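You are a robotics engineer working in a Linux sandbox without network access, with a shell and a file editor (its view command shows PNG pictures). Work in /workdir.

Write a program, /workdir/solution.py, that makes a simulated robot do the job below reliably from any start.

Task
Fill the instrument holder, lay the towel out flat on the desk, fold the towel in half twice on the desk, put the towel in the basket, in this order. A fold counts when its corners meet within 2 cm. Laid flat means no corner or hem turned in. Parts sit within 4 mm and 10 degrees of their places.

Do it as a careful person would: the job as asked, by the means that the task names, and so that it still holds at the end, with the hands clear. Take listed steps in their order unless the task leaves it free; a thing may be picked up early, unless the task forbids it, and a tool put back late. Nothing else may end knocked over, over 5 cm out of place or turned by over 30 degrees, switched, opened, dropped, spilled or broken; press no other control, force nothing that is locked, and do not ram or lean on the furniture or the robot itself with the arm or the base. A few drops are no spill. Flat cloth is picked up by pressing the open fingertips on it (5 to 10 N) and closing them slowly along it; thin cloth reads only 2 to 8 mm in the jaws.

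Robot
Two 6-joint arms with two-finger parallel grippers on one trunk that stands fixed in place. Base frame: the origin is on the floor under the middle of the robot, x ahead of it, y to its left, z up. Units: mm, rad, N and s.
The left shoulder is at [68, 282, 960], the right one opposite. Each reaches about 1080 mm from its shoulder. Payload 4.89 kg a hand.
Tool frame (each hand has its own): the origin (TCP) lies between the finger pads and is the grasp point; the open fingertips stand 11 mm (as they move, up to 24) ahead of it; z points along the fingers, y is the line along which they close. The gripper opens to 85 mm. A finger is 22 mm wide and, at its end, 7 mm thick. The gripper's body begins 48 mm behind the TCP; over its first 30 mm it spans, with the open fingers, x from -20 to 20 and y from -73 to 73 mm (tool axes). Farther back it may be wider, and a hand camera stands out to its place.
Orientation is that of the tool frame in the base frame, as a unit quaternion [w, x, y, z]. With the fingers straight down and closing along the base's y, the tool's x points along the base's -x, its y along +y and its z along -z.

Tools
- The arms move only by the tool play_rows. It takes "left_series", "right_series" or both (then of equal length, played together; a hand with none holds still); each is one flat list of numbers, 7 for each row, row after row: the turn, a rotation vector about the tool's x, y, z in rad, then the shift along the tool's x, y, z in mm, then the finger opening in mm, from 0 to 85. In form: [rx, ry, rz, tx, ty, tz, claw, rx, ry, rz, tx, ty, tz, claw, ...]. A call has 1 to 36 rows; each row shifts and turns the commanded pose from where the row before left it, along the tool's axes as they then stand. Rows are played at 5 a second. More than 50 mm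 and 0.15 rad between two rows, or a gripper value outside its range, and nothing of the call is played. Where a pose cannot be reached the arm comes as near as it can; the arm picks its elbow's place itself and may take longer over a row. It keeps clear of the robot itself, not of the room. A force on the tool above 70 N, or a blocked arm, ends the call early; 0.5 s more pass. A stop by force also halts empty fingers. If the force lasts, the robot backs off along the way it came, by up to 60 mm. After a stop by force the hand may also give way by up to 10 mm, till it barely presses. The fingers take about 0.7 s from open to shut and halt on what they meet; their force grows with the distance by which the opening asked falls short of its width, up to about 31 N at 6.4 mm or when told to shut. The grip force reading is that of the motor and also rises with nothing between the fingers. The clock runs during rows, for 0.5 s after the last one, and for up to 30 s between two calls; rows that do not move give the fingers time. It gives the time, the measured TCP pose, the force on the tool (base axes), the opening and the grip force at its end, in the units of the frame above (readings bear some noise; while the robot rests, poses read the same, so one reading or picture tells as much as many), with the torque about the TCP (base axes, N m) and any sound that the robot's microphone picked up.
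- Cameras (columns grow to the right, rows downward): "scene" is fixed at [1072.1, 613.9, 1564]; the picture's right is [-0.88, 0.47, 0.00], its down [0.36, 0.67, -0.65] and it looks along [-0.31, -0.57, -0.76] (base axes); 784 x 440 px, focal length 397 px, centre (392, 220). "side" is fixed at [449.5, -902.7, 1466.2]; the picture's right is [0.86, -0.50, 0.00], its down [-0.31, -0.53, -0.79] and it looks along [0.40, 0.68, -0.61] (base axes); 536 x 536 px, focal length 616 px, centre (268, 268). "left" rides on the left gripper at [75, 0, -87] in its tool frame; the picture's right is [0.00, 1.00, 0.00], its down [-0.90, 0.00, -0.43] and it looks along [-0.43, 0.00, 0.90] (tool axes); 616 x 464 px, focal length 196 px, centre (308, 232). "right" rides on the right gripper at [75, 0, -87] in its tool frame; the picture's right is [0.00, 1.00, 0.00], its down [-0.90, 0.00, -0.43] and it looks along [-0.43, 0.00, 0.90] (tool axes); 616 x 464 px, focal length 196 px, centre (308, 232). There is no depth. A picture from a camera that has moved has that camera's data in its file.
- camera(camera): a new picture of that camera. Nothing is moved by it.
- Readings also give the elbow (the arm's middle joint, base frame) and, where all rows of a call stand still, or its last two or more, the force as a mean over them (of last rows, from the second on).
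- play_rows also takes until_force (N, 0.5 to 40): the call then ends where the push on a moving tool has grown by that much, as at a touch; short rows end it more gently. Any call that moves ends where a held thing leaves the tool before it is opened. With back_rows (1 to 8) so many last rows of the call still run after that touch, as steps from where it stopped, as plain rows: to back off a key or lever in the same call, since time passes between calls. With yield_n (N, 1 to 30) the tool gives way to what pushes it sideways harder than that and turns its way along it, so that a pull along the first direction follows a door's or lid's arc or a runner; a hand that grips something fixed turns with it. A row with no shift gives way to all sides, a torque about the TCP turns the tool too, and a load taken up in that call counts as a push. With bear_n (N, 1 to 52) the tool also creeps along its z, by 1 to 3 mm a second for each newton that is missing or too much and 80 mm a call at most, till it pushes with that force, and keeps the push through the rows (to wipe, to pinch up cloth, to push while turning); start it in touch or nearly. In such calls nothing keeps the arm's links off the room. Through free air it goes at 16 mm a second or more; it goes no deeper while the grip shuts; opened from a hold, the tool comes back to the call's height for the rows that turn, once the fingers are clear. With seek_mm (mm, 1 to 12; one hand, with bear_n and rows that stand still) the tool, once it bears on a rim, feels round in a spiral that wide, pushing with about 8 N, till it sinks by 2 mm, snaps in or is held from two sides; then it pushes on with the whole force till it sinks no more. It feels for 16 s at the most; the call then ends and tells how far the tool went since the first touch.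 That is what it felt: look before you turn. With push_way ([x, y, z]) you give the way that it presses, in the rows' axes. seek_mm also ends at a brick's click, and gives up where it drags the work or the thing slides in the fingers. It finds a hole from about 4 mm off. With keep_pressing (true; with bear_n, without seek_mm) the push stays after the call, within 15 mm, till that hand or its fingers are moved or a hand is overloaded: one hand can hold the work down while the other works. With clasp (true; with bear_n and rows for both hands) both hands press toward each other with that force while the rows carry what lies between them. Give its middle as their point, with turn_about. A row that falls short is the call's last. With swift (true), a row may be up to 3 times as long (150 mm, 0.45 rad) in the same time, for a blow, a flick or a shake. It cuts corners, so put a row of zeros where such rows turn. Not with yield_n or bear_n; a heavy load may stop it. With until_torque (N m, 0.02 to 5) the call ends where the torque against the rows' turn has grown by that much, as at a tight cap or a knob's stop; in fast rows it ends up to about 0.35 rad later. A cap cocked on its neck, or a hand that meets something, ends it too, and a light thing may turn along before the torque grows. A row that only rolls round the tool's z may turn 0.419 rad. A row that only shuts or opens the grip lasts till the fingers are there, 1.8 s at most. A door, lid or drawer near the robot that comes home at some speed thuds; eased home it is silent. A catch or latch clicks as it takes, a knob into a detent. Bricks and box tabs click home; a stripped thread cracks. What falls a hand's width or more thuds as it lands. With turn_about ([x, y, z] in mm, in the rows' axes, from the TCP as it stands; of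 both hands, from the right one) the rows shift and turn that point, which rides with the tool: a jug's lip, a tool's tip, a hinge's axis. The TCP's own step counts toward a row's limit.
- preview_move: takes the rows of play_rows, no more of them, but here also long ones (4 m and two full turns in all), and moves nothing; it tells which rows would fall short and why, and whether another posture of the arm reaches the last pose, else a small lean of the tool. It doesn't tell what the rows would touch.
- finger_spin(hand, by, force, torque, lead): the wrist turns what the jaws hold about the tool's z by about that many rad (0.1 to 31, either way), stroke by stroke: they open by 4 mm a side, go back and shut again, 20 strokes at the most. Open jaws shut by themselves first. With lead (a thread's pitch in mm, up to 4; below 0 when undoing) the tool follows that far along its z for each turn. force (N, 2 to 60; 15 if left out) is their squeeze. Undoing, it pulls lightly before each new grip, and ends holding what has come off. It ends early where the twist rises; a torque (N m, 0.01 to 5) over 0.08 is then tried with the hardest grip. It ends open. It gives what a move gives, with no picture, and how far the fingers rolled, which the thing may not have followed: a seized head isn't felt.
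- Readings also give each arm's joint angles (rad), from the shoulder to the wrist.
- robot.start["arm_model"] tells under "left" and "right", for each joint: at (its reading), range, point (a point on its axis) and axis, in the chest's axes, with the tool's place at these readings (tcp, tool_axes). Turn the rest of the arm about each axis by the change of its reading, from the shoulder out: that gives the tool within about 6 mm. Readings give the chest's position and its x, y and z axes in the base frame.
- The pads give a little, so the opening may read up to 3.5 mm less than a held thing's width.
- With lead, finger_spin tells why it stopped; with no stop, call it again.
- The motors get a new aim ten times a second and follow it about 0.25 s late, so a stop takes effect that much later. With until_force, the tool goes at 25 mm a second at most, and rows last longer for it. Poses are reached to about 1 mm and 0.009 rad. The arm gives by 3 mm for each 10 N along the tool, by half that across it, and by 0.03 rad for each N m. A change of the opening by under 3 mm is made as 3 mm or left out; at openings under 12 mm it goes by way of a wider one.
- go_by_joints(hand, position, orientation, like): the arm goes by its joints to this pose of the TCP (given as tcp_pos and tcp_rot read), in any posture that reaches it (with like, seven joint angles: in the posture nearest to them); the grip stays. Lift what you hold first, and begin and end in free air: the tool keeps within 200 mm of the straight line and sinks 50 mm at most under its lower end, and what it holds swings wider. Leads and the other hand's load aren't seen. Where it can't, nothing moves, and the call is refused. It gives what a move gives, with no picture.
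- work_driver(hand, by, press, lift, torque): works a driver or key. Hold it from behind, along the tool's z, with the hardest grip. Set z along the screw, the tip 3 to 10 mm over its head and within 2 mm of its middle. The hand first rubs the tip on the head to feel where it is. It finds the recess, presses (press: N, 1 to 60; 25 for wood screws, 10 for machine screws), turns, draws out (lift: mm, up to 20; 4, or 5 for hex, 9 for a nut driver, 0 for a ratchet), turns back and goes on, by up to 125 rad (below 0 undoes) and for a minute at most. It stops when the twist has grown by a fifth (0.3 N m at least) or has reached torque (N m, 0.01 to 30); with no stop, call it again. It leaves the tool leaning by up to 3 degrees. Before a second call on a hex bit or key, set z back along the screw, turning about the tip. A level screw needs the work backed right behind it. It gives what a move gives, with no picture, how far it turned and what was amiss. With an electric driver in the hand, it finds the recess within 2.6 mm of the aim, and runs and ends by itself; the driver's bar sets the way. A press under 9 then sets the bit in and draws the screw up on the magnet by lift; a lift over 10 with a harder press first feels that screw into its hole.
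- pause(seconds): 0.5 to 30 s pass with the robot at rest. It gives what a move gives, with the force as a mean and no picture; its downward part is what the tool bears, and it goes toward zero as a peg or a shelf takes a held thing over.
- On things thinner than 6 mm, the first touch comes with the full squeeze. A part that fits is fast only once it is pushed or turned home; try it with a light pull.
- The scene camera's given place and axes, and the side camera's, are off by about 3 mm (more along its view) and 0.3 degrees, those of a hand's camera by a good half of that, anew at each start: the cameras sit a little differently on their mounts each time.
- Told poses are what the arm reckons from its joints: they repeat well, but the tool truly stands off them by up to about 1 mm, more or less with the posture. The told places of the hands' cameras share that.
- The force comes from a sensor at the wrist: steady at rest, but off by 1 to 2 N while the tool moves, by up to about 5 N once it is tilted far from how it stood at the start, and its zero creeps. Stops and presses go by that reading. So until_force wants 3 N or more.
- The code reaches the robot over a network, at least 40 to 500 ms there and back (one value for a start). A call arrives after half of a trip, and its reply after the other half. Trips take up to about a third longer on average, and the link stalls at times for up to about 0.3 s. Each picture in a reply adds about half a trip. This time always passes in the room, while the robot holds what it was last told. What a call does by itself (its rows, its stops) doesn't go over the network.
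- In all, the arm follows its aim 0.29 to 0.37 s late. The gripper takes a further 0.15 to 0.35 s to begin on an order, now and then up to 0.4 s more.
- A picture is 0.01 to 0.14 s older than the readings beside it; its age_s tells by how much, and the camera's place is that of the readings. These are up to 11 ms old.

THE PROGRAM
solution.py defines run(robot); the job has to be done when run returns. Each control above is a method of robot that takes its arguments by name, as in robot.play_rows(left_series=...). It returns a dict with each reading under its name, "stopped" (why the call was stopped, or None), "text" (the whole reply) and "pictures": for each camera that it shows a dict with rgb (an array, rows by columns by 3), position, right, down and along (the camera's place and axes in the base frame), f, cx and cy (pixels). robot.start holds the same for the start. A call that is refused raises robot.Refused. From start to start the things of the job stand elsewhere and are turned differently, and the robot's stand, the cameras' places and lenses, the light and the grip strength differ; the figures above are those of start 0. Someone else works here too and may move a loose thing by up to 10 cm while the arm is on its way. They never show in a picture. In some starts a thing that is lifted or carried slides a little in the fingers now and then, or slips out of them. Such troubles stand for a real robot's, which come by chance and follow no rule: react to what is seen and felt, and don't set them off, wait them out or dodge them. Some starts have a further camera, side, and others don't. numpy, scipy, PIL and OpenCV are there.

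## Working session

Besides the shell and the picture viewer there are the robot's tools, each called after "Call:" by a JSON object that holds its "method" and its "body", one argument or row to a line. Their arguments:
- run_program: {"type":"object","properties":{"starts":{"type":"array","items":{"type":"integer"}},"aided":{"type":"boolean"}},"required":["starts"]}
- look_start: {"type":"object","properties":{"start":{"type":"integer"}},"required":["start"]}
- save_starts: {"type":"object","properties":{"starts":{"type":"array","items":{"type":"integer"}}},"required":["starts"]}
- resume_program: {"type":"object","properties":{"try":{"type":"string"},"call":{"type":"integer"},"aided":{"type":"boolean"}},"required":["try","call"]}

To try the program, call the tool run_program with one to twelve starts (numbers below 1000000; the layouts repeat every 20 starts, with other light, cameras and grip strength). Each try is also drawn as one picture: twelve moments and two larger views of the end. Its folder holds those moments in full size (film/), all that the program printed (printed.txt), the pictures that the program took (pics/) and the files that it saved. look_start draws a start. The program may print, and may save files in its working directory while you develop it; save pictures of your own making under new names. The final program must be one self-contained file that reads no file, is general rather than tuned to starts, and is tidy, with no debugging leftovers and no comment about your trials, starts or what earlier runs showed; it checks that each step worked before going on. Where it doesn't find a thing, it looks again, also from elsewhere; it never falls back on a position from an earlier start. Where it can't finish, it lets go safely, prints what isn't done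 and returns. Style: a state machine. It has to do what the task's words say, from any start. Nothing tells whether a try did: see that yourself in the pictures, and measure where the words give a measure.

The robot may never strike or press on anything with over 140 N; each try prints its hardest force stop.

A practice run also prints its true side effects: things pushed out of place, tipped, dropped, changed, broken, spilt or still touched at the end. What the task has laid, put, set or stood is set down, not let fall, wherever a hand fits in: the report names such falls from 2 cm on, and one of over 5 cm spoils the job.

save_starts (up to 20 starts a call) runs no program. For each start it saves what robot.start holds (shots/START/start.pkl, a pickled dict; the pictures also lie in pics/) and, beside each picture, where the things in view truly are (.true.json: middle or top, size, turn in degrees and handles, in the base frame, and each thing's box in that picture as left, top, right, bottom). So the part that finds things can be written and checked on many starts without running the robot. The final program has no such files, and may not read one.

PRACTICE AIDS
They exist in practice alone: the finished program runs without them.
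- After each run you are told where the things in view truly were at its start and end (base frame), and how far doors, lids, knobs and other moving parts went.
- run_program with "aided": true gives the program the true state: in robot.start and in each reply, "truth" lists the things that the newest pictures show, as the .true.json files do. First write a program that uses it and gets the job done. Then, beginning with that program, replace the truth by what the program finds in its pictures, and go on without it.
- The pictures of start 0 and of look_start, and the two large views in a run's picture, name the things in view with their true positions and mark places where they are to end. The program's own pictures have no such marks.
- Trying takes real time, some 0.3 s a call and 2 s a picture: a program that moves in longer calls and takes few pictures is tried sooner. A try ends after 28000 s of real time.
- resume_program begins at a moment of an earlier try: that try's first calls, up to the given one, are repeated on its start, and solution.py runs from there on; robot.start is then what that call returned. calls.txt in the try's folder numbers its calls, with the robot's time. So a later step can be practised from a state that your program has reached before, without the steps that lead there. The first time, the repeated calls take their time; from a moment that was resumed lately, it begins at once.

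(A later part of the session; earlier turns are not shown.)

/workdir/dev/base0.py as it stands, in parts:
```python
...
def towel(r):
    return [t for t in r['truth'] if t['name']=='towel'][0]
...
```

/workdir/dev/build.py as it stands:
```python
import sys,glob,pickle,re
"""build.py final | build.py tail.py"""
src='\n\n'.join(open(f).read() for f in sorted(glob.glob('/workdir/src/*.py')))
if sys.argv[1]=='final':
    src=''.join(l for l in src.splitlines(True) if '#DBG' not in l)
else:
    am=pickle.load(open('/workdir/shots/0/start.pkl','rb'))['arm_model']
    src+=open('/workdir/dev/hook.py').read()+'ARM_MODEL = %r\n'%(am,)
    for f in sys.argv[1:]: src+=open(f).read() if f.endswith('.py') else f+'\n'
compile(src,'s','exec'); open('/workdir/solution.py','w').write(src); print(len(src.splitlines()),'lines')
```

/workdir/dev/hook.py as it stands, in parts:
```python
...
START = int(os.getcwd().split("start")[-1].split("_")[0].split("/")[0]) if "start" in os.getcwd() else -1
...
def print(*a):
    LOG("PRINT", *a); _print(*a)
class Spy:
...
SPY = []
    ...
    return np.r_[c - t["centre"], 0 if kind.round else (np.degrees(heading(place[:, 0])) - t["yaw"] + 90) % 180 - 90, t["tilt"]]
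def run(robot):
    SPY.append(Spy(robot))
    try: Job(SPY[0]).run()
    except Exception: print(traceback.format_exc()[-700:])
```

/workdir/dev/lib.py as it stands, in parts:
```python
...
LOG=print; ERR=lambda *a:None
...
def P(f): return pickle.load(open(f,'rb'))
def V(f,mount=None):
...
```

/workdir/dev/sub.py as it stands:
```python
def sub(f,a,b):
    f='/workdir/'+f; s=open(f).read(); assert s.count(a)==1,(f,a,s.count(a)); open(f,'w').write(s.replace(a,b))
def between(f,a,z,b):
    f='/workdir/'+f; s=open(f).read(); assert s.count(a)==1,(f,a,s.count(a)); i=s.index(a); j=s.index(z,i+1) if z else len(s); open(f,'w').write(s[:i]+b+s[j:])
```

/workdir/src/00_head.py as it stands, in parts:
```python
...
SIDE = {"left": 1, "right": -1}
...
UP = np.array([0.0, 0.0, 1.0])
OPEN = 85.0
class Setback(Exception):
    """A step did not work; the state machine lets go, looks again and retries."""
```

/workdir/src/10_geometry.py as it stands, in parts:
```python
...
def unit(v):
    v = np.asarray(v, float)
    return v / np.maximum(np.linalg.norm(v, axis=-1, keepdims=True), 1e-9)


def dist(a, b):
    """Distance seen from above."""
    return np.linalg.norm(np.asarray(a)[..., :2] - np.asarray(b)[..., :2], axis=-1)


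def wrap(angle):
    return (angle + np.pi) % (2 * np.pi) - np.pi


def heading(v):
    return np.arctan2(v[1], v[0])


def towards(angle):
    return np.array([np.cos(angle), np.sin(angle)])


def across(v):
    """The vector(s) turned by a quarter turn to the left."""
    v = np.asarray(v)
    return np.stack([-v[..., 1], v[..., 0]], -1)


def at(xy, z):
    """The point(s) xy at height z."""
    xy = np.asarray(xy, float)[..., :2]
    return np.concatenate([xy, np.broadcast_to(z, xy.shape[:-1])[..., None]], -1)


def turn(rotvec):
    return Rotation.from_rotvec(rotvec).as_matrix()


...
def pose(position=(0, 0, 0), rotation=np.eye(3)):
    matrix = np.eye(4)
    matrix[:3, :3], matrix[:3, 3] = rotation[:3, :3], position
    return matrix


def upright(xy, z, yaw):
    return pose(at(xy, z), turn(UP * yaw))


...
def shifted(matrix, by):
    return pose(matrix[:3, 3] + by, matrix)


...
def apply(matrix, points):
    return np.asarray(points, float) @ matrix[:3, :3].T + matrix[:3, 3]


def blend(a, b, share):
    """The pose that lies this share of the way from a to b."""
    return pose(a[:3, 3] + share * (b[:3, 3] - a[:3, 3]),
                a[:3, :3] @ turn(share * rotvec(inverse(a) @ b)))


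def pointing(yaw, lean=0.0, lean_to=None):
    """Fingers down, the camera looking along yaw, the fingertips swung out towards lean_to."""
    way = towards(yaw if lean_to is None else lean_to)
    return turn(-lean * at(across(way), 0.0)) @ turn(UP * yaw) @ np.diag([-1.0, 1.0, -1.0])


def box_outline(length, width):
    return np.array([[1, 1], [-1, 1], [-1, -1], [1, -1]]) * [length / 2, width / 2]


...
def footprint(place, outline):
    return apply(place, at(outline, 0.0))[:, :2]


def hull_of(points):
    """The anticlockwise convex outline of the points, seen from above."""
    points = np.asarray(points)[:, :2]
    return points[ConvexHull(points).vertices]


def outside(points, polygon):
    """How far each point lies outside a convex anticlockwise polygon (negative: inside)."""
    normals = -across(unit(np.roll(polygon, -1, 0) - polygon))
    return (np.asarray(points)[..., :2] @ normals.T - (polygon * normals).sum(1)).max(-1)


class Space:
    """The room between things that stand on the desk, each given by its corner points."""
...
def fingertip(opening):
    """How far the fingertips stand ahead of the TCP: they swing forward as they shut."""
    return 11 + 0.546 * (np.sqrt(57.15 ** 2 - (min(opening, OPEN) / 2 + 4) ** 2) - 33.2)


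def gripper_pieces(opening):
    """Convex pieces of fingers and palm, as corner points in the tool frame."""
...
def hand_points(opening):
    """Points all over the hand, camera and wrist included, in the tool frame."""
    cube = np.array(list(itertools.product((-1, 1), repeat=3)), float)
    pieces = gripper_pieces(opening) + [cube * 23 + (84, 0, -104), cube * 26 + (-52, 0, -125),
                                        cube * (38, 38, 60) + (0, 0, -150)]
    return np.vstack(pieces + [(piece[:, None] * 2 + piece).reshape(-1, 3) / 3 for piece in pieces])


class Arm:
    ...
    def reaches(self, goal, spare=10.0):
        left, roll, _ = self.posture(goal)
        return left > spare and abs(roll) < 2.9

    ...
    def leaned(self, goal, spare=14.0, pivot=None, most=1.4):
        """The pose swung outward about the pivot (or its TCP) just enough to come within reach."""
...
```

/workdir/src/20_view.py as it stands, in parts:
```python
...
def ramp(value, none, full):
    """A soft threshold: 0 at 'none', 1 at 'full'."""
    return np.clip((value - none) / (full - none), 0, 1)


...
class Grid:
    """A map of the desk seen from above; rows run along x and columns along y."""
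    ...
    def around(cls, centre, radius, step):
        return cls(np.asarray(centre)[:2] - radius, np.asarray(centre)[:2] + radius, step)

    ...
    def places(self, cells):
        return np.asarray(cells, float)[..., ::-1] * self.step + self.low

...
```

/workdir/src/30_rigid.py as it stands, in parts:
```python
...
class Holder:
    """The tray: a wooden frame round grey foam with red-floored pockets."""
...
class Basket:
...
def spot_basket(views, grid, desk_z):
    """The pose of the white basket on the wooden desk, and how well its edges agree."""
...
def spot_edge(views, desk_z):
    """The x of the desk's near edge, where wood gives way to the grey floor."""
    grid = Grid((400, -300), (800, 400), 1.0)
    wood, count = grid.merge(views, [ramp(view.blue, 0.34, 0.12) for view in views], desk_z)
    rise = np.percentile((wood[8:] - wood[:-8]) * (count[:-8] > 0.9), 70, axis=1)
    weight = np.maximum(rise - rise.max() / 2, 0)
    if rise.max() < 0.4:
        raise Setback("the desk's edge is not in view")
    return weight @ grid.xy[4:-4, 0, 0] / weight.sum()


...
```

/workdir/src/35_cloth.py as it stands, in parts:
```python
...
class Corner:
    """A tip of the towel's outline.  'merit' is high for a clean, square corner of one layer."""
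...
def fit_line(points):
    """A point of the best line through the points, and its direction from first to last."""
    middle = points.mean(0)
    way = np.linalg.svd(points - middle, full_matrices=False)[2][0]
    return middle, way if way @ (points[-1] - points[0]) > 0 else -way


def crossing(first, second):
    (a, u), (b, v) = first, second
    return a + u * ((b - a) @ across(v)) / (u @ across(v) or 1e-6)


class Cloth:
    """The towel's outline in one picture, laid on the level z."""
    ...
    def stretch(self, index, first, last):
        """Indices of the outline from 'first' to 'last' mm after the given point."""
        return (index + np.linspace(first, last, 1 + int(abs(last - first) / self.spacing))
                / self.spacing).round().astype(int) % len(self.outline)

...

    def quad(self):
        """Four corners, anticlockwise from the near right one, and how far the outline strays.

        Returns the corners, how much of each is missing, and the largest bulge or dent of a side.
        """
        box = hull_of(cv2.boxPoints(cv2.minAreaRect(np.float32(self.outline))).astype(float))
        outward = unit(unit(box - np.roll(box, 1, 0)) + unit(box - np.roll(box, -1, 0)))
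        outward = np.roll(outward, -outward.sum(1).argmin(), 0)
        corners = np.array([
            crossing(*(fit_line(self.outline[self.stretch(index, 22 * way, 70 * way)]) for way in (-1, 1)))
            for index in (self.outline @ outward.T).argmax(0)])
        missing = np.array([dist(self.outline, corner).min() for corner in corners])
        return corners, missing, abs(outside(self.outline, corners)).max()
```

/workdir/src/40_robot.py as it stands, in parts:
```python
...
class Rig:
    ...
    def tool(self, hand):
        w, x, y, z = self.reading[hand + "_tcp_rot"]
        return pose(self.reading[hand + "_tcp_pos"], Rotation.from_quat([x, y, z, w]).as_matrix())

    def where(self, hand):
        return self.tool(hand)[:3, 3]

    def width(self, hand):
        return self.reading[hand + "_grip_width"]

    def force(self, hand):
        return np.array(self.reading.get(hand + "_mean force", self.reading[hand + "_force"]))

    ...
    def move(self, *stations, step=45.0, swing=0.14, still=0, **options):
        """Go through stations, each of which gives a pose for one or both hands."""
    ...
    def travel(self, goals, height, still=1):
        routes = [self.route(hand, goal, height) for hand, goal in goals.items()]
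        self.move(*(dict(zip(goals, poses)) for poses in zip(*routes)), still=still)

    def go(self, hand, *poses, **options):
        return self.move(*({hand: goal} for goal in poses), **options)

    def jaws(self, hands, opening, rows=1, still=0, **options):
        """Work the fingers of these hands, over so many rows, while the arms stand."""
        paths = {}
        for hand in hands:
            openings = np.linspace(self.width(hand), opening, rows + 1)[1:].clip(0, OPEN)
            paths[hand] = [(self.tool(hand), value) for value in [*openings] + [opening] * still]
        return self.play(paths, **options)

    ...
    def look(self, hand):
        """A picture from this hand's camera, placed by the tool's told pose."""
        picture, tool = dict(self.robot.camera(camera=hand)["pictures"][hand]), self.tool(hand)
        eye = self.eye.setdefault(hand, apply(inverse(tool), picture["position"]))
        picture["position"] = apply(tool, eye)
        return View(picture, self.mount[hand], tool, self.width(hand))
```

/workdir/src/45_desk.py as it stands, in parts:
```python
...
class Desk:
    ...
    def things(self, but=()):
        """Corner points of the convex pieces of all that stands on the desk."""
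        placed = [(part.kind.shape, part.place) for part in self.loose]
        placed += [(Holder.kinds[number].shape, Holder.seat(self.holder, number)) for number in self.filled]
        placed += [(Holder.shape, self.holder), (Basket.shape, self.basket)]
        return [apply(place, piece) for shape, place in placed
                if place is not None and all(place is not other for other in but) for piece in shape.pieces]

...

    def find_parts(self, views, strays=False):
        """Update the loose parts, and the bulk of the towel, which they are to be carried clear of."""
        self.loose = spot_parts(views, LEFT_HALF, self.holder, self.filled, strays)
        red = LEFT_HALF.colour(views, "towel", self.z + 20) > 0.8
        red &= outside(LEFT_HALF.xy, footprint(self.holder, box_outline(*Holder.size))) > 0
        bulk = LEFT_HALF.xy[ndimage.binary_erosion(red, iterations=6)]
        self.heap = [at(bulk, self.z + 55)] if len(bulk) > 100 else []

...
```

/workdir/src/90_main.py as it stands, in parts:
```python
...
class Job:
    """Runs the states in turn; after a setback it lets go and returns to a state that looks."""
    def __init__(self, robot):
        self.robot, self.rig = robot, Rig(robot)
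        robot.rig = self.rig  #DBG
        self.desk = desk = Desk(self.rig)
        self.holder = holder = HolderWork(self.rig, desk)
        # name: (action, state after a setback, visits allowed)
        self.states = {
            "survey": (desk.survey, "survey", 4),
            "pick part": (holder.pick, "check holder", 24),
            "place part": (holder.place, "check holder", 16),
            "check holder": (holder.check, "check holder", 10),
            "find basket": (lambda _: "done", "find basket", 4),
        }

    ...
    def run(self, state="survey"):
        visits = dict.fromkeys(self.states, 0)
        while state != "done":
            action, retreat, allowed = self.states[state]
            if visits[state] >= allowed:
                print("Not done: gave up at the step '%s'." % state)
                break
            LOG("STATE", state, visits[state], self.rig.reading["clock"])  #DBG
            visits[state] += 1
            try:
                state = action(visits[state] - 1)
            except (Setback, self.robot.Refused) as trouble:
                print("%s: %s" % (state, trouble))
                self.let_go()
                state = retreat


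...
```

```bash
cd /workdir/dev
cat > ../src/60_towel.py <<'E'
# --------------------------------------------------------------------- handling the towel

class TowelHands:
    """What the hands can do with cloth: look at it, pinch it, slide it and clamp it."""
    overhang = 20.0  # of a hem that is to be clamped at the desk's edge

    def __init__(self, rig, desk):
        self.rig, self.desk = rig, desk
        self.lane = None  # y of the middle of the free strip between basket and holder
        self.layers = 1

    def tip(self, hand, xy, height, yaw=None, lean=0.0, lean_to=0.0):
        """The pose with the shut fingertips at this place; by default the camera is on the outside."""
        point = at(xy, self.desk.z + height)
        way = pointing(-SIDE[hand] * np.pi / 2 if yaw is None else yaw, lean, lean_to)
        return self.rig.arms[hand].leaned(pose(point, way) @ pose(-fingertip(0) * UP), 8, pivot=point)

    def farthest(self, y, lean):
        """The x up to which the left fingertips reach on the desk without leaning more than this."""
        return max(x for x in range(600, 1100, 5) if self.tip("left", (x, y), 10)[2, 2] < -np.cos(lean))

    def aside(self, hand):
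        return self.tip(hand, (self.desk.edge + 110, self.lane + 340 * SIDE[hand]), 240)

    def outline(self, hand, more_hidden=()):
        return Cloth(self.rig.look(hand), self.desk.z + 1 + 3 * self.layers, self.desk.things() + [*more_hidden])

    def overview(self):
        """The towel's whole outline from above; looks from elsewhere if part of it is out of view."""
        middle, cloth = np.array([self.desk.edge + 140 + 85 / self.layers, self.lane]), None
        self.rig.claw["right"] = OPEN
        for height in (255, 300, 360):
            self.rig.travel({"left": self.aside("left"), "right": self.tip("right", middle + (0, 30), height)},
                            self.desk.z + 150)
            try:
                cloth = self.outline("right")
            except Setback:
                continue
            if cloth.sure.mean() > 0.9:
                break
            middle = np.clip(cloth.middle, (700, -400), (850, 50))
        if cloth is None:
            raise Setback("the towel is not on the desk")
        return cloth

    def pinch_pose(self, hand, corner, flips):
        """The pose for pinching across a corner, if the open fingers have room on the desk there."""
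        arm, space, points = self.rig.arms[hand], Space(self.desk.things()), hand_points(54)
        for flip in flips:
            goal = self.tip(hand, corner.place + 17 * corner.inward, 0, heading(corner.inward) + flip)
            on_desk = apply(goal, [(0, -28, 20), (0, 28, 20)])[:, 0].min() > self.desk.edge
            if on_desk and arm.reaches(goal, 4) and goal[2, 2] < -0.85 and space.room(apply(goal, points)) > 3:
                return goal, flip
        return None, None

    def pinch(self, hand, goal):
        """Press the open fingertips on the cloth and shut them along it."""
        rig = self.rig
        rig.claw[hand] = 54.0
        rig.travel({hand: shifted(goal, 60 * UP)}, self.desk.z + 150)
        rig.go(hand, shifted(goal, -20 * UP), step=5, until_force=4)
        rig.jaws([hand], 0.0, rows=5, still=2, bear_n=6)
        LOG("pinched", hand, rig.width(hand), rig.where(hand))  #DBG
        if rig.width(hand) < 1:
            raise Setback("the %s hand pinched no cloth" % hand)

    def slide(self, spots, shift, angle):
        """Press on the towel at a left and a right spot, shift it, and turn it about their middle."""
        rig, middle = self.rig, np.mean(spots, 0)

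        def stance(moved, turned, height):
            ways = [turn(UP * turned)[:2, :2] @ (spot - middle) for spot in spots]
            return {hand: self.tip(hand, middle + moved * shift + way, height,
                                   -side * np.pi / 2 + turned - angle / 2, 0.2, heading(-way))
                    for (hand, side), way in zip(SIDE.items(), ways)}

        low = 4 + 3.5 * self.layers
        rig.claw.update(left=6.0, right=6.0)
        rig.travel(stance(0, 0, 70), self.desk.z + 150, still=0)
        rig.move(stance(0, 0, low), step=20)
        rig.jaws(SIDE, 6.0, rows=3, bear_n=6)
        sunk = {hand: rig.where(hand) - goal[:3, 3] for hand, goal in stance(0, 0, low).items()}
        shares = np.linspace(0, 1, 7) if abs(angle) > 0.5 else [1]
        rig.move(*({hand: shifted(goal, sunk[hand]) for hand, goal in stance(1, share * angle, low).items()}
                   for share in shares), step=10, still=1, bear_n=6)
        rig.move({hand: shifted(rig.tool(hand), 40 * UP) for hand in SIDE}, step=20)

    def clamp(self, places):
        """Take the hem that overhangs the desk's edge between the pads, each hand at its y."""
        rig = self.rig
        goals = {hand: self.tip(hand, (self.desk.edge - 3, y), 2.5 + 1.5 * self.layers, lean=0.8)
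                 for hand, y in places.items()}
        rig.claw.update(dict.fromkeys(places, 52.0 + 5 * self.layers))
        rig.travel({hand: shifted(goal, (-45, 0, 70)) for hand, goal in goals.items()}, 0, still=0)
        rig.move({hand: shifted(goal, (-35, 0, 0)) for hand, goal in goals.items()}, goals, step=25, still=1)
        rig.jaws(places, 0.0, rows=3, still=2)
        LOG("clamped", self.layers, [rig.width(hand) for hand in places])  #DBG
        if min(rig.width(hand) for hand in places) < 1.2 * self.layers:
            raise Setback("the hem is not in the jaws")

    def release(self, hands, opening, away):
        self.rig.jaws(hands, opening, rows=2, still=2)
        self.rig.move({hand: shifted(self.rig.tool(hand), away) for hand in hands}, step=20)
E
cat > ../src/65_towel_states.py <<'E'
class TowelWork(TowelHands):
    """The states that spread the towel, fold it and put it in the basket."""

    def __init__(self, rig, desk):
        super().__init__(rig, desk)
        self.flip = {}  # 0 or pi: each hand's yaw against the way in which its corner points inward
        self.pulls = 0  # since the right hand took its corner

    def size(self):
        """Length along x and width along y at which the towel is taken next."""
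        return {1: (Cloth.length, Cloth.width), 2: (Cloth.width, Cloth.length / 2),
                4: (Cloth.length / 2, Cloth.width / 2)}[self.layers]

    def find_basket(self, attempt):
        """State: find the basket, and with it the free strip of the desk."""
        rig, desk, views = self.rig, self.desk, []
        for y in (-480, -330):
            rig.travel({"right": pose((830, y, desk.z + 270 + 30 * attempt), pointing(0.3 * attempt))}, 0)
            views.append(rig.look("right"))
        desk.find_basket(views)
        right = footprint(desk.basket, box_outline(*Basket.size))[:, 1].max()
        left = footprint(desk.holder, box_outline(*Holder.size))[:, 1].min()
        self.lane = min((left + right) / 2, -90)
        return "take corner"

    def take_corner(self, attempt):
        """State: the right hand pinches the likeliest corner, or else the middle of the towel."""
        self.layers, self.pulls = 1, 0
        cloth = self.overview()
        options = sorted(cloth.corners(), key=lambda one: -one.merit - dist(one.place, cloth.middle) / 150)
        for corner in options + [Corner(cloth.middle, [towards(2.0), towards(3.0)], 0)]:
            goal, self.flip["right"] = self.pinch_pose("right", corner, (np.pi, 0.0))
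            if goal is not None:
                break
        else:
            raise Setback("no part of the towel is within reach")
        LOG("corner", corner.place, corner.merit, np.degrees(heading(corner.inward)), self.flip)  #DBG
        self.rig.travel({"right": shifted(goal, 110 * UP)}, self.desk.z + 150)
        if corner in options and dist(self.outline("right").outline, corner.place).min() > 15:
            raise Setback("the towel is not where it was")
        self.pinch("right", goal)
        return "draw out"

    def draw_out(self, attempt):
        """State: hang the towel from one corner and draw it over the desk's edge, which combs it out."""
        rig, edge, y = self.rig, self.desk.edge, self.lane - 45
        self.pulls += 1
        yaw = (-1.9, -2.4, -1.5)[attempt % 3] + self.flip["right"]
        start = rig.tool("right")
        rig.move({"left": self.aside("left")})
        if self.pulls == 1:
            rig.go("right", shifted(start, at(0.3 * ((edge + 180, y) - start[:2, 3]), 150)))
        rig.go("right", pose((edge + 165, y, self.desk.z + 360), start), pose((edge + 105, y, self.desk.z + 550), start))
        rig.travel({"right": self.tip("right", (edge - 95, y), 60, yaw)}, 0, still=3)
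        held = np.array([edge + 385, y])
        rig.go("right", self.tip("right", (edge, y), 40, yaw), self.tip("right", held, 40, yaw), step=25)
        rig.claw["left"] = OPEN
        rig.travel({"left": self.tip("left", (edge + 110, y + 90), 235)}, 0)
        cloth = self.outline("left", [apply(rig.tool("right"), piece) for piece in gripper_pieces(5)])
        for corner in cloth.corners():
            LOG("neighbour", corner.place, corner.merit, dist(corner.place, held))  #DBG
            if corner.merit > 0.5 and 225 < dist(corner.place, held) < 310:
                goal, self.flip["left"] = self.pinch_pose("left", corner, (0.0,))
                if goal is not None and corner.place[1] > y - 40:
                    self.pinch("left", goal)
                    return "lay flat"
        if self.pulls < 3:
            return "draw out"
        rig.go("right", self.tip("right", held, 12, yaw), step=15)
        self.release(["right"], 35, (-10, 0, 60))
        return "take corner"

    def lay_flat(self, _):
        """State: hang the towel from two corners and draw it over the desk's edge, stretched."""
        rig, edge = self.rig, self.desk.edge
        yaws = {"left": -2.36, "right": -0.79 if self.flip["right"] else -2.8}

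        def stance(x, height, gap):
            return {hand: self.tip(hand, (x, self.lane + side * gap / 2), height, yaws[hand])
                    for hand, side in SIDE.items()}

        up = {hand: shifted(rig.tool(hand), (-30 + 30 * side, 0, 130)) for hand, side in SIDE.items()}
        hung = stance(edge - 75, 460, 215)
        halfway = {hand: pose((edge + 125 - 60 * side, self.lane + 90 * side, self.desk.z + 430),
                              blend(up[hand], hung[hand], 0.5)) for hand, side in SIDE.items()}
        rig.move(up, halfway, hung, still=3)
        taut = rig.move(stance(edge - 75, 460, 295), step=2.5, until_force=4)
        gap = dist(rig.where("left"), rig.where("right"))
        LOG("spread", gap, taut, rig.force("left"), rig.force("right"))  #DBG
        if not taut or gap < 235 or min(rig.width(hand) for hand in SIDE) < 1:
            self.release(["left"], 40, (0, 60, 30))
            return "draw out"
        rig.move(stance(edge - 95, 70, gap), still=3)
        end = min(self.farthest(self.lane + gap / 2, 0.5), edge + Cloth.length - 22)
        rig.move(stance(edge, 50, gap), stance(end - 180, 50, gap), stance(end - 120, 45, gap),
                 stance(end - 60, 32, gap), stance(end, 14, gap), step=25, still=2)
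        self.release(SIDE, 35, (-10, 0, 60))
        return "check flat"

    def check_flat(self, _):
        """State: slide the towel wholly onto the desk and see that it lies as a full rectangle."""
        for _ in range(3):
            cloth = self.overview()
            corners, missing, stray = cloth.quad()
            sides = dist(corners, np.roll(corners, -1, 0))
            LOG("flat?", corners.round().tolist(), sides, missing, stray, cloth.area / Cloth.length / Cloth.width)  #DBG
            if corners[:, 0].min() > self.desk.edge - 3 or cloth.area < 0.7 * Cloth.length * Cloth.width:
                break
            far = corners[1:3].mean(0)
            shift = min(self.desk.edge + Cloth.length + 8 - far[0], 120)
            x = min(self.farthest(far[1] + 115, 0.5) - shift, far[0] - 40)
            self.slide([np.array([x, far[1] + 115 * side]) for side in (1, -1)], np.array([max(shift, 8), 0]), 0.0)
        if abs(sides - 2 * self.size()).max() > 16 or missing.max() > 12 or stray > 14:
            raise Setback("the towel does not lie flat")
        return "fold"

    def square_up(self):
        """Turn and slide the towel until its near hem overhangs the edge evenly; returns its corners."""
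        edge, (length, width) = self.desk.edge, self.size()
        for attempt in range(6):
            corners = self.overview().quad()[0]
            middle, sides = corners.mean(0), np.roll(corners, -1, 0) - corners
            LOG("square", corners.round().tolist())  #DBG
            along = max(sides[0] - sides[2], sides[1] - sides[3], key=np.linalg.norm)
            angle = (0.6 - heading(along)) % np.pi - 0.6
            if abs(angle) > 0.5:
                shift = self.turning_place(dist(corners, middle).max()) - middle
            else:
                hem = corners[[3, 0]]
                if abs(hem[:, 0] - edge + self.overhang).max() < 4 + attempt and abs(middle[1] - self.lane) < 30:
                    return corners
                angle = wrap(np.pi / 2 - heading(hem[0] - hem[1]))
                middle = hem.mean(0) + 90 * unit(along)
                shift = (edge - self.overhang, self.lane) - middle - turn(UP * angle)[:2, :2] @ (hem.mean(0) - middle)
            way = towards(np.pi / 2 - angle / 2) if abs(angle) > 0.5 else across(unit(along))
            radius = max([r for r in range(60, 130, 5) if outside(middle + r * way, corners) < -22], default=60)
            self.slide([middle + radius * way, middle - radius * way], shift, angle)
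        raise Setback("the towel does not slide into place")

    def turning_place(self, radius):
        """The spot nearest the lane's near end where a towel of this radius can turn freely."""
        grid = Grid.around((self.desk.edge + radius - 15, self.lane), 60, 5)
        room = np.min([outside(grid.xy, hull_of(thing)) for thing in self.desk.things()]
                      + [grid.xy[..., 0] - self.desk.edge + 25], 0)
        score = np.minimum(room, radius + 10) - 0.1 * dist(grid.xy, grid.xy.mean((0, 1)))
        return grid.xy.reshape(-1, 2)[score.argmax()]

    def fold(self, _):
        """State: clamp the near corners and lay them on the far ones."""
        rig, edge, (length, width) = self.rig, self.desk.edge, self.size()
        corners = self.square_up()
        near, inset = {"left": corners[3], "right": corners[0]}, 22
        self.clamp({hand: near[hand][1] - inset * side for hand, side in SIDE.items()})
        bite = {hand: edge - near[hand][0] for hand in SIDE}  # how far each corner lands beyond the fingers
        gap, y = rig.where("left")[1] - rig.where("right")[1], corners[[0, 3], 1].mean()

        def stance(xy, height, lean=0.0, skew=0.0):
            return {hand: self.tip(hand, xy + side * gap / 2 * across(towards(skew)), height,
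                                   skew - side * np.pi / 2, lean) for hand, side in SIDE.items()}

        def landing():
            """The middle between the fingertips, and their skew, that bring the corners together."""
            far = {hand: self.outline(hand).tip((1, side)) for hand, side in SIDE.items()}
            LOG("far", far)  #DBG
            if abs(dist(far["left"], far["right"]) - width) > 35:
                raise Setback("the far corners are not in view")
            left, right = (far[hand] - (bite[hand], 0) for hand in SIDE)
            return (left + right) / 2, heading(left - right) - np.pi / 2

        # Drawing back first brings the far hem within the reach of upright fingers.
        far_x = min(self.farthest(y + gap / 2, 0.03) + 10, edge + length - 30)
        back, radius = 1.12 * (edge + length - self.overhang - far_x), length / 2 - self.overhang
        rig.move(stance((edge - 10, y), 25, 0.7), stance((edge - 0.55 * back, y), max(0.83 * back, 30), 0.5),
                 stance((far_x - length / 2 - 0.3 * radius, y), 0.88 * radius, 0.2),
                 stance((far_x - length / 2 + 0.1 * radius, y), 0.93 * radius), step=25, still=2)
        goal, skew = landing()
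        rig.move(*(stance(goal - short * radius * towards(skew), 6 * self.layers + high * radius, 0, skew)
                   for short, high in ((0.62, 0.75), (0.38, 0.52), (0.2, 0.28))), step=20, still=2)
        goal, skew = landing()
        rig.move(stance(goal, 8 + 6 * self.layers, 0, skew), step=12, still=2)
        LOG("release at", goal, skew, bite, rig.where("left"), rig.where("right"))  #DBG
        self.release(SIDE, 10 + 6 * self.layers, (10, 0, 70))
        self.layers *= 2
        return "check fold"

    def check_fold(self, _):
        """State: corners that miss each other make the folded towel larger than half."""
        corners, missing, stray = self.overview().quad()
        sides = dist(corners, np.roll(corners, -1, 0))
        LOG("folded?", self.layers, corners.round().tolist(), sides, missing, stray, "GAP", GAPS())  #DBG
        return "fold" if self.layers == 2 else "put in basket"

    def put_in_basket(self, _):
        """State: clamp all four hems and lay the towel into the basket, its far end first."""
        rig, desk, (length, _) = self.rig, self.desk, self.size()
        corners = self.square_up()
        y = corners[[0, 3], 1].mean()
        LOG("before basket GAP", GAPS())  #DBG
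        self.clamp({"right": y})
        free = length - self.overhang

        def over(x, height, lean=0.0):
            yaw = heading(desk.basket[:, 0])
            return self.tip("right", apply(desk.basket, (x, 0, 0)), Basket.floor + height, yaw + np.pi / 2, lean, yaw)

        rig.go("right", *(self.tip("right", (desk.edge + x, y), height, lean=lean)
                          for x, height, lean in ((5, 35, 0.7), (70, 130, 0.4), (150, free + 70, 0))), step=25)
        rig.go("right", over(0, free + 70), step=25, still=3)
        desk.find_basket([rig.look("right")])
        end = 15 - length / 2 + self.overhang
        rig.go("right", over(end + free - 25, free + 70), step=25, still=3)
        rig.go("right", over(end + free - 25, free + 10), over(end + 0.45 * free, 0.65 * free, 0.2),
               over(end + 0.15 * free, 0.3 * free, 0.4), over(end, 16, 0.45), step=15, still=2)
        rig.look("right"); LOG("held GAP", GAPS())  #DBG
        self.release(["right"], 34, (-22, 0, 70))
        return "check basket"

    def check_basket(self, _):
        """State: see that the towel lies inside the basket, still folded."""
        rig, desk = self.rig, self.desk
        rig.claw["right"] = OPEN
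        rig.travel({"right": self.tip("right", desk.basket[:2, 3] + (0, 60), 220)}, 0)
        view = rig.look("right")
        desk.find_basket([view])
        corners, missing, stray = Cloth(view, desk.z + 17).quad()
        LOG("basket?", corners.round().tolist(), dist(corners, np.roll(corners, -1, 0)), missing, stray, "GAP", GAPS())  #DBG
        return "done"
E
python3 - <<'E'
from sub import *
between('src/35_cloth.py','    def quad(self):',None,'''    def tip(self, outward):
        """The corner that lies farthest this way; blur rounds it off a little in the picture."""
        return self.outline[(self.outline @ outward - 1e4 * ~self.sure).argmax()] + 1.5 * unit(outward)

    def quad(self):
        """Four corners, anticlockwise from the near right one, and how far the outline strays.

        Returns the corners, how much of each is missing, and the largest bulge or dent of a side.
        """
        box = hull_of(cv2.boxPoints(cv2.minAreaRect(np.float32(self.outline))).astype(float))
        outward = unit(unit(box - np.roll(box, 1, 0)) + unit(box - np.roll(box, -1, 0)))
        outward = np.roll(outward, -outward.sum(1).argmin(), 0)
        corners = np.array([
            crossing(*(fit_line(self.outline[self.stretch(index, 16 * way, 90 * way)]) for way in (-1, 1)))
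            for index in (self.outline @ outward.T).argmax(0)])
        missing = np.array([dist(self.outline, corner).min() for corner in corners])
        return corners, missing, abs(outside(self.outline, corners)).max()
''')
sub('src/45_desk.py',"    def find_parts(",'''    def find_basket(self, views):
        place, agreement = spot_basket(views, RIGHT_HALF, self.z)
        LOG("basket", place[:3, 3], np.degrees(heading(place[:, 0])), agreement)  #DBG
        if agreement < 0.4:
            raise Setback("the basket is not in view")
        self.basket = place

    def find_parts(''')
open('/workdir/src/20_view.py','a').write('RIGHT_HALF = Grid((520, -780), (1150, 0), 4)\n')
sub('src/30_rigid.py',"ramp(view.blue, 0.34, 0.12)","ramp(view.blue, 0.34, 0.04)")
sub('src/90_main.py','''            "find basket": (lambda _: "done", "find basket", 4),
''','''            "find basket": (towel.find_basket, "find basket", 4),
            "take corner": (towel.take_corner, "take corner", 10),
            "draw out": (towel.draw_out, "take corner", 18),
            "lay flat": (towel.lay_flat, "take corner", 10),
            "check flat": (towel.check_flat, "take corner", 10),
            "fold": (towel.fold, "take corner", 10),
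            "check fold": (towel.check_fold, "take corner", 10),
            "put in basket": (towel.put_in_basket, "take corner", 4),
            "check basket": (towel.check_basket, "take corner", 4),
''')
sub('src/90_main.py',"        # name: (action","        self.towel = towel = TowelWork(self.rig, desk)\n        # name: (action")
sub('src/90_main.py',"            if visits[state] >= allowed:","            if self.rig.reading['clock'] > LIMIT: break  #DBG\n            if visits[state] >= allowed:")
between('dev/hook.py',"def run(robot):",None,'''def GAPS():
    t = SPY[0].fresh.get("towel")
    if not t: return None
    C = np.array(t[0]["own_corners"]); d = sorted((round(float(np.linalg.norm(a - b))), round(float(dist(a, b)))) for a, b in itertools.combinations(C, 2))
    return [x for x in d if x[0] < 100], C.astype(int).tolist()
LIMIT, TOWEL_ONLY = 1e9, ()
def run(robot):
    SPY.append(Spy(robot)); job = Job(SPY[0]); state = "survey"
    try:
        if START % 20 in TOWEL_ONLY:
            t = SPY[0].truth["instrument holder"][0]; d = job.desk
            d.edge, d.holder, state = 595.0, upright(t["centre"], 740, np.radians(t["yaw"])), "find basket"
            find = job.towel.find_basket
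            def f(n):
                s = find(n); job.towel.lane = -135; return s
            job.states[state] = (f,) + job.states[state][1:]
        job.run(state)
    except Exception: print(traceback.format_exc()[-700:])
''')
E
cat > t.py <<'E'
from lib import *
cal=P('cal.pkl')
print([round(float(spot_edge([V(f,cal[d][0]) for f in sorted(glob.glob(d+'/s0[123]_*.pkl'))],740)),1) for d in sorted(cal)])
E
python3 t.py; python3 build.py 'LIMIT, TOWEL_ONLY = 330, (6, 10)'
```

```text
[592.4, 593.1, 593.1, 591.9, 593.2, 593.4, 594.2, 592.5, 592.4, 592.1, 593.5, 593.7]
1696 lines
```

```bash
cd /workdir/dev && wc -l ../src/*.py | tr '\n' ' '; python3 - <<'E'
from sub import *
sub('dev/hook.py',"595.0, upright","593.0, upright")
sub('src/60_towel.py',"(self.desk.edge - 3, y)","(self.desk.edge - 1, y)")
E
python3 build.py 'LIMIT, TOWEL_ONLY = 300, (6, 10)'
```

```text
   22 ../src/00_head.py   208 ../src/10_geometry.py   146 ../src/20_view.py   341 ../src/30_rigid.py   106 ../src/35_cloth.py   103 ../src/40_robot.py   112 ../src/45_desk.py   183 ../src/50_holder.py   103 ../src/60_towel.py   227 ../src/65_towel_states.py    57 ../src/90_main.py  1608 total 1696 lines
```

Call:
{"method": "run_program", "body": {
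  "starts": [6,26,46,10,3,8],
  "aided": true
}}

```text
start 6: the program ran to its end; ended at 301 s after 109 calls; force stops 0; side effects: trap towel is still touched; picture: runs/017_start6/film.png
truly, at the start (base frame, mm): instrument holder middle [908.0, 352.0, 751.0], turned 17.0 degrees; tone block middle [703.0, 457.0, 758.0], turned -16.0 degrees; cowbell middle [732.0, 333.0, 755.0], turned -97.0 degrees; pitch pipe middle [852.0, 105.0, 752.0], turned 155.0 degrees; hand bell middle [734.0, 156.0, 786.0], turned 105.0 degrees; tube shaker middle [647.0, 198.0, 775.0], turned 69.0 degrees; tube shaker middle [664.0, 104.0, 775.0], turned 94.0 degrees; towel middle [769.0, -125.0, 764.0], its own corners [[826.0, -143.0, 743.0], [880.0, -45.0, 749.0], [773.0, -32.0, 746.0], [612.0, -228.0, 757.0]], 24% lying open; desk top [940.0, -50.0, 740.0], turned -90.0 degrees; basket top [790.0, -420.0, 744.0], turned -90.0 degrees; basket middle [790.0, -420.0, 760.0], turned -90.0 degrees
truly, at the end (base frame, mm): instrument holder middle [908.0, 352.0, 751.0], turned 17.0 degrees; tone block middle [703.0, 457.0, 758.0], turned -16.0 degrees; cowbell middle [732.0, 333.0, 755.0], turned -97.0 degrees; pitch pipe middle [852.0, 105.0, 752.0], turned 155.0 degrees; hand bell middle [734.0, 156.0, 786.0], turned 105.0 degrees; tube shaker middle [647.0, 198.0, 775.0], turned 69.0 degrees; tube shaker middle [664.0, 104.0, 775.0], turned 94.0 degrees; towel middle [731.0, -202.0, 744.0], its own corners [[774.0, -135.0, 767.0], [981.0, -163.0, 794.0], [577.0, -236.0, 717.0], [560.0, -227.0, 629.0]], 42% lying open; desk top [940.0, -50.0, 740.0], turned -90.0 degrees; basket top [790.0, -420.0, 744.0], turned -90.0 degrees; basket middle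 [790.0, -420.0, 760.0], turned -90.0 degrees

start 26: the program ran to its end; ended at 328 s after 128 calls; force stops 0; side effects: none; picture: runs/017_start26/film.png
truly, at the start (base frame, mm): instrument holder middle [908.0, 353.0, 751.0], turned 17.0 degrees; tone block middle [703.0, 458.0, 758.0], turned -16.0 degrees; cowbell middle [732.0, 333.0, 755.0], turned -97.0 degrees; pitch pipe middle [852.0, 105.0, 752.0], turned 155.0 degrees; hand bell middle [734.0, 156.0, 786.0], turned 105.0 degrees; tube shaker middle [647.0, 198.0, 775.0], turned 69.0 degrees; tube shaker middle [664.0, 104.0, 775.0], turned 94.0 degrees; towel middle [769.0, -125.0, 764.0], its own corners [[826.0, -143.0, 743.0], [880.0, -45.0, 749.0], [773.0, -32.0, 746.0], [612.0, -227.0, 757.0]], 24% lying open; desk top [940.0, -50.0, 740.0], turned -90.0 degrees; basket top [790.0, -420.0, 744.0], turned -90.0 degrees; basket middle [790.0, -420.0, 760.0], turned -90.0 degrees
truly, at the end (base frame, mm): instrument holder middle [908.0, 353.0, 751.0], turned 17.0 degrees; tone block middle [703.0, 458.0, 758.0], turned -16.0 degrees; cowbell middle [732.0, 333.0, 755.0], turned -97.0 degrees; pitch pipe middle [852.0, 105.0, 752.0], turned 155.0 degrees; hand bell middle [734.0, 156.0, 786.0], turned 105.0 degrees; tube shaker middle [647.0, 198.0, 775.0], turned 69.0 degrees; tube shaker middle [664.0, 104.0, 775.0], turned 94.0 degrees; towel middle [788.0, -136.0, 746.0], its own corners [[896.0, 9.0, 756.0], [896.0, -281.0, 756.0], [902.0, -283.0, 746.0], [902.0, 9.0, 747.0]], 51% lying open; desk top [940.0, -50.0, 740.0], turned -90.0 degrees; basket top [790.0, -420.0, 744.0], turned -90.0 degrees; basket middle [790.0, -420.0, 760.0], turned -90.0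 degrees; leaflet middle [1164.0, 252.0, 873.0], turned -93.0 degrees

start 46: the program ran to its end; ended at 321 s after 121 calls; force stops 0; side effects: trap towel is still touched; picture: runs/017_start46/film.png
truly, at the start (base frame, mm): instrument holder middle [908.0, 352.0, 751.0], turned 17.0 degrees; tone block middle [703.0, 457.0, 758.0], turned -16.0 degrees; cowbell middle [732.0, 333.0, 755.0], turned -97.0 degrees; pitch pipe middle [852.0, 105.0, 752.0], turned 155.0 degrees; hand bell middle [734.0, 156.0, 786.0], turned 105.0 degrees; tube shaker middle [647.0, 198.0, 775.0], turned 69.0 degrees; tube shaker middle [664.0, 104.0, 775.0], turned 94.0 degrees; towel middle [769.0, -125.0, 764.0], its own corners [[826.0, -143.0, 743.0], [880.0, -45.0, 749.0], [773.0, -32.0, 746.0], [612.0, -228.0, 757.0]], 24% lying open; desk top [940.0, -50.0, 740.0], turned -90.0 degrees; basket top [790.0, -420.0, 744.0], turned -90.0 degrees; basket middle [790.0, -420.0, 760.0], turned -90.0 degrees
truly, at the end (base frame, mm): instrument holder middle [908.0, 352.0, 751.0], turned 17.0 degrees; tone block middle [703.0, 457.0, 758.0], turned -16.0 degrees; cowbell middle [732.0, 333.0, 755.0], turned -97.0 degrees; pitch pipe middle [852.0, 105.0, 752.0], turned 155.0 degrees; hand bell middle [734.0, 156.0, 786.0], turned 105.0 degrees; tube shaker middle [647.0, 198.0, 775.0], turned 69.0 degrees; tube shaker middle [664.0, 104.0, 775.0], turned 94.0 degrees; towel middle [755.0, -205.0, 756.0], its own corners [[753.0, -75.0, 743.0], [987.0, -169.0, 789.0], [685.0, -135.0, 743.0], [727.0, -280.0, 748.0]], 37% lying open; desk top [940.0, -50.0, 740.0], turned -90.0 degrees; basket top [790.0, -420.0, 744.0], turned -90.0 degrees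; basket middle [790.0, -420.0, 760.0], turned -90.0 degrees

start 10: the program ran to its end; ended at 317 s after 125 calls; force stops 0; side effects: trap towel is still touched; picture: runs/017_start10/film.png
truly, at the start (base frame, mm): instrument holder middle [919.0, 296.0, 751.0], turned 0.0 degrees; tone block middle [654.0, 326.0, 758.0], turned -88.0 degrees; cowbell middle [746.0, 462.0, 755.0], turned -171.0 degrees; pitch pipe middle [747.0, 148.0, 752.0], turned -108.0 degrees; hand bell middle [874.0, 78.0, 786.0], turned 58.0 degrees; tube shaker middle [671.0, 184.0, 775.0], turned 18.0 degrees; tube shaker middle [644.0, 83.0, 775.0], turned -31.0 degrees; towel middle [855.0, -108.0, 764.0], its own corners [[917.0, -99.0, 743.0], [919.0, 10.0, 746.0], [822.0, -23.0, 745.0], [752.0, -265.0, 747.0]], 24% lying open; desk top [940.0, -50.0, 740.0], turned -90.0 degrees; basket top [790.0, -420.0, 744.0], turned -90.0 degrees; basket middle [790.0, -420.0, 760.0], turned -90.0 degrees
truly, at the end (base frame, mm): instrument holder middle [919.0, 296.0, 751.0], turned 0.0 degrees; tone block middle [654.0, 326.0, 758.0], turned -88.0 degrees; cowbell middle [746.0, 462.0, 755.0], turned -171.0 degrees; pitch pipe middle [747.0, 148.0, 752.0], turned -108.0 degrees; hand bell middle [877.0, 93.0, 786.0], turned 60.0 degrees; tube shaker middle [671.0, 184.0, 775.0], turned 18.0 degrees; tube shaker middle [644.0, 83.0, 775.0], turned -31.0 degrees; towel middle [731.0, -191.0, 744.0], its own corners [[793.0, -32.0, 760.0], [975.0, -169.0, 793.0], [606.0, -50.0, 743.0], [557.0, -307.0, 639.0]], 50% lying open; desk top [940.0, -50.0, 740.0], turned -90.0 degrees; basket top [790.0, -420.0, 744.0], turned -90.0 degrees; basket middle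 [790.0, -420.0, 760.0], turned -90.0 degrees; leaflet middle [1160.0, 192.0, 873.0], turned -89.0 degrees
check flat: the towel does not lie flat
take corner: the right hand pinched no cloth

start 3: the program ran to its end; ended at 8 s after 6 calls; force stops 0; side effects: none; picture: runs/017_start3/film.png
truly, at the start (base frame, mm): instrument holder middle [925.0, 287.0, 751.0], turned -86.0 degrees; tone block middle [659.0, 267.0, 758.0], turned -108.0 degrees; cowbell middle [753.0, 386.0, 755.0], turned 134.0 degrees; pitch pipe middle [862.0, 100.0, 752.0], turned 142.0 degrees; hand bell middle [643.0, -83.0, 786.0], turned 28.0 degrees; tube shaker middle [661.0, 166.0, 775.0], turned 170.0 degrees; tube shaker middle [649.0, 77.0, 775.0], turned -165.0 degrees; towel middle [803.0, -158.0, 762.0], its own corners [[861.0, -176.0, 743.0], [916.0, -77.0, 749.0], [807.0, -72.0, 748.0], [652.0, -269.0, 755.0]], 23% lying open; desk top [940.0, -100.0, 740.0], turned -90.0 degrees; basket top [790.0, -470.0, 744.0], turned -90.0 degrees; basket middle [790.0, -470.0, 760.0], turned -90.0 degrees
truly, at the end (base frame, mm): instrument holder middle [925.0, 287.0, 751.0], turned -86.0 degrees; tone block middle [659.0, 267.0, 758.0], turned -108.0 degrees; cowbell middle [753.0, 386.0, 755.0], turned 134.0 degrees; pitch pipe middle [862.0, 100.0, 752.0], turned 142.0 degrees; hand bell middle [643.0, -83.0, 786.0], turned 28.0 degrees; tube shaker middle [661.0, 166.0, 775.0], turned 170.0 degrees; tube shaker middle [649.0, 77.0, 775.0], turned -165.0 degrees; towel middle [803.0, -158.0, 762.0], its own corners [[861.0, -176.0, 743.0], [916.0, -77.0, 749.0], [807.0, -72.0, 748.0], [652.0, -269.0, 755.0]], 23% lying open; desk top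 [940.0, -100.0, 740.0], turned -90.0 degrees; basket top [790.0, -470.0, 744.0], turned -90.0 degrees; basket middle [790.0, -470.0, 760.0], turned -90.0 degrees
n find_parts
    self.loose = spot_parts(views, LEFT_HALF, self.holder, self.filled, strays)
                 ~~~~~~~~~~^^^^^^^^^^^^^^^^^^^^^^^^^^^^^^^^^^^^^^^^^^^^^^^^^^^^
  File "solution.py", line 708, in spot_parts
    LOG("option", part.kind.name, part.score, part.middle, ERR(part.kind, part.place)) if part.score > 0.45 else 0  #DBG
                                                           ~~~^^^^^^^^^^^^^^^^^^^^^^^
  File "solution.py", line 1676, in ERR
    return np.r_[c - t["centre"], 0 if kind.round else (np.degrees(heading(place[:, 0])) - t["yaw"] + 90) % 180 - 90, t["tilt"]]
                                       ^^^^^^^^^^
AttributeError: 'Kind' object has no attribute 'round'

start 8: the program ran to its end; ended at 8 s after 6 calls; force stops 0; side effects: none; picture: runs/017_start8/film.png
truly, at the start (base frame, mm): instrument holder middle [918.0, 191.0, 751.0], turned 110.0 degrees; tone block middle [644.0, 302.0, 758.0], turned 86.0 degrees; cowbell middle [817.0, 432.0, 755.0], turned -76.0 degrees; pitch pipe middle [711.0, 159.0, 752.0], turned 148.0 degrees; hand bell middle [695.0, -45.0, 786.0], turned -36.0 degrees; tube shaker middle [726.0, 286.0, 775.0], turned 65.0 degrees; tube shaker middle [721.0, 61.0, 775.0], turned -135.0 degrees; towel middle [833.0, -146.0, 764.0], its own corners [[897.0, -139.0, 743.0], [902.0, -29.0, 748.0], [796.0, -63.0, 743.0], [720.0, -301.0, 748.0]], 24% lying open; desk top [940.0, -100.0, 740.0], turned -90.0 degrees; basket top [790.0, -470.0, 744.0], turned -90.0 degrees; basket middle [790.0, -470.0, 760.0], turned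 -90.0 degrees
truly, at the end (base frame, mm): instrument holder middle [918.0, 191.0, 751.0], turned 110.0 degrees; tone block middle [644.0, 302.0, 758.0], turned 86.0 degrees; cowbell middle [817.0, 432.0, 755.0], turned -76.0 degrees; pitch pipe middle [711.0, 159.0, 752.0], turned 148.0 degrees; hand bell middle [695.0, -45.0, 786.0], turned -36.0 degrees; tube shaker middle [726.0, 286.0, 775.0], turned 65.0 degrees; tube shaker middle [721.0, 61.0, 775.0], turned -135.0 degrees; towel middle [833.0, -146.0, 764.0], its own corners [[897.0, -139.0, 743.0], [902.0, -29.0, 748.0], [796.0, -63.0, 743.0], [720.0, -301.0, 748.0]], 24% lying open; desk top [940.0, -100.0, 740.0], turned -90.0 degrees; basket top [790.0, -470.0, 744.0], turned -90.0 degrees; basket middle [790.0, -470.0, 760.0], turned -90.0 degrees; leaflet middle [1176.0, 152.0, 873.0], turned -90.0 degrees
n find_parts
    self.loose = spot_parts(views, LEFT_HALF, self.holder, self.filled, strays)
                 ~~~~~~~~~~^^^^^^^^^^^^^^^^^^^^^^^^^^^^^^^^^^^^^^^^^^^^^^^^^^^^
  File "solution.py", line 708, in spot_parts
    LOG("option", part.kind.name, part.score, part.middle, ERR(part.kind, part.place)) if part.score > 0.45 else 0  #DBG
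                                                           ~~~^^^^^^^^^^^^^^^^^^^^^^^
  File "solution.py", line 1676, in ERR
    return np.r_[c - t["centre"], 0 if kind.round else (np.degrees(heading(place[:, 0])) - t["yaw"] + 90) % 180 - 90, t["tilt"]]
                                       ^^^^^^^^^^
AttributeError: 'Kind' object has no attribute 'round'
```

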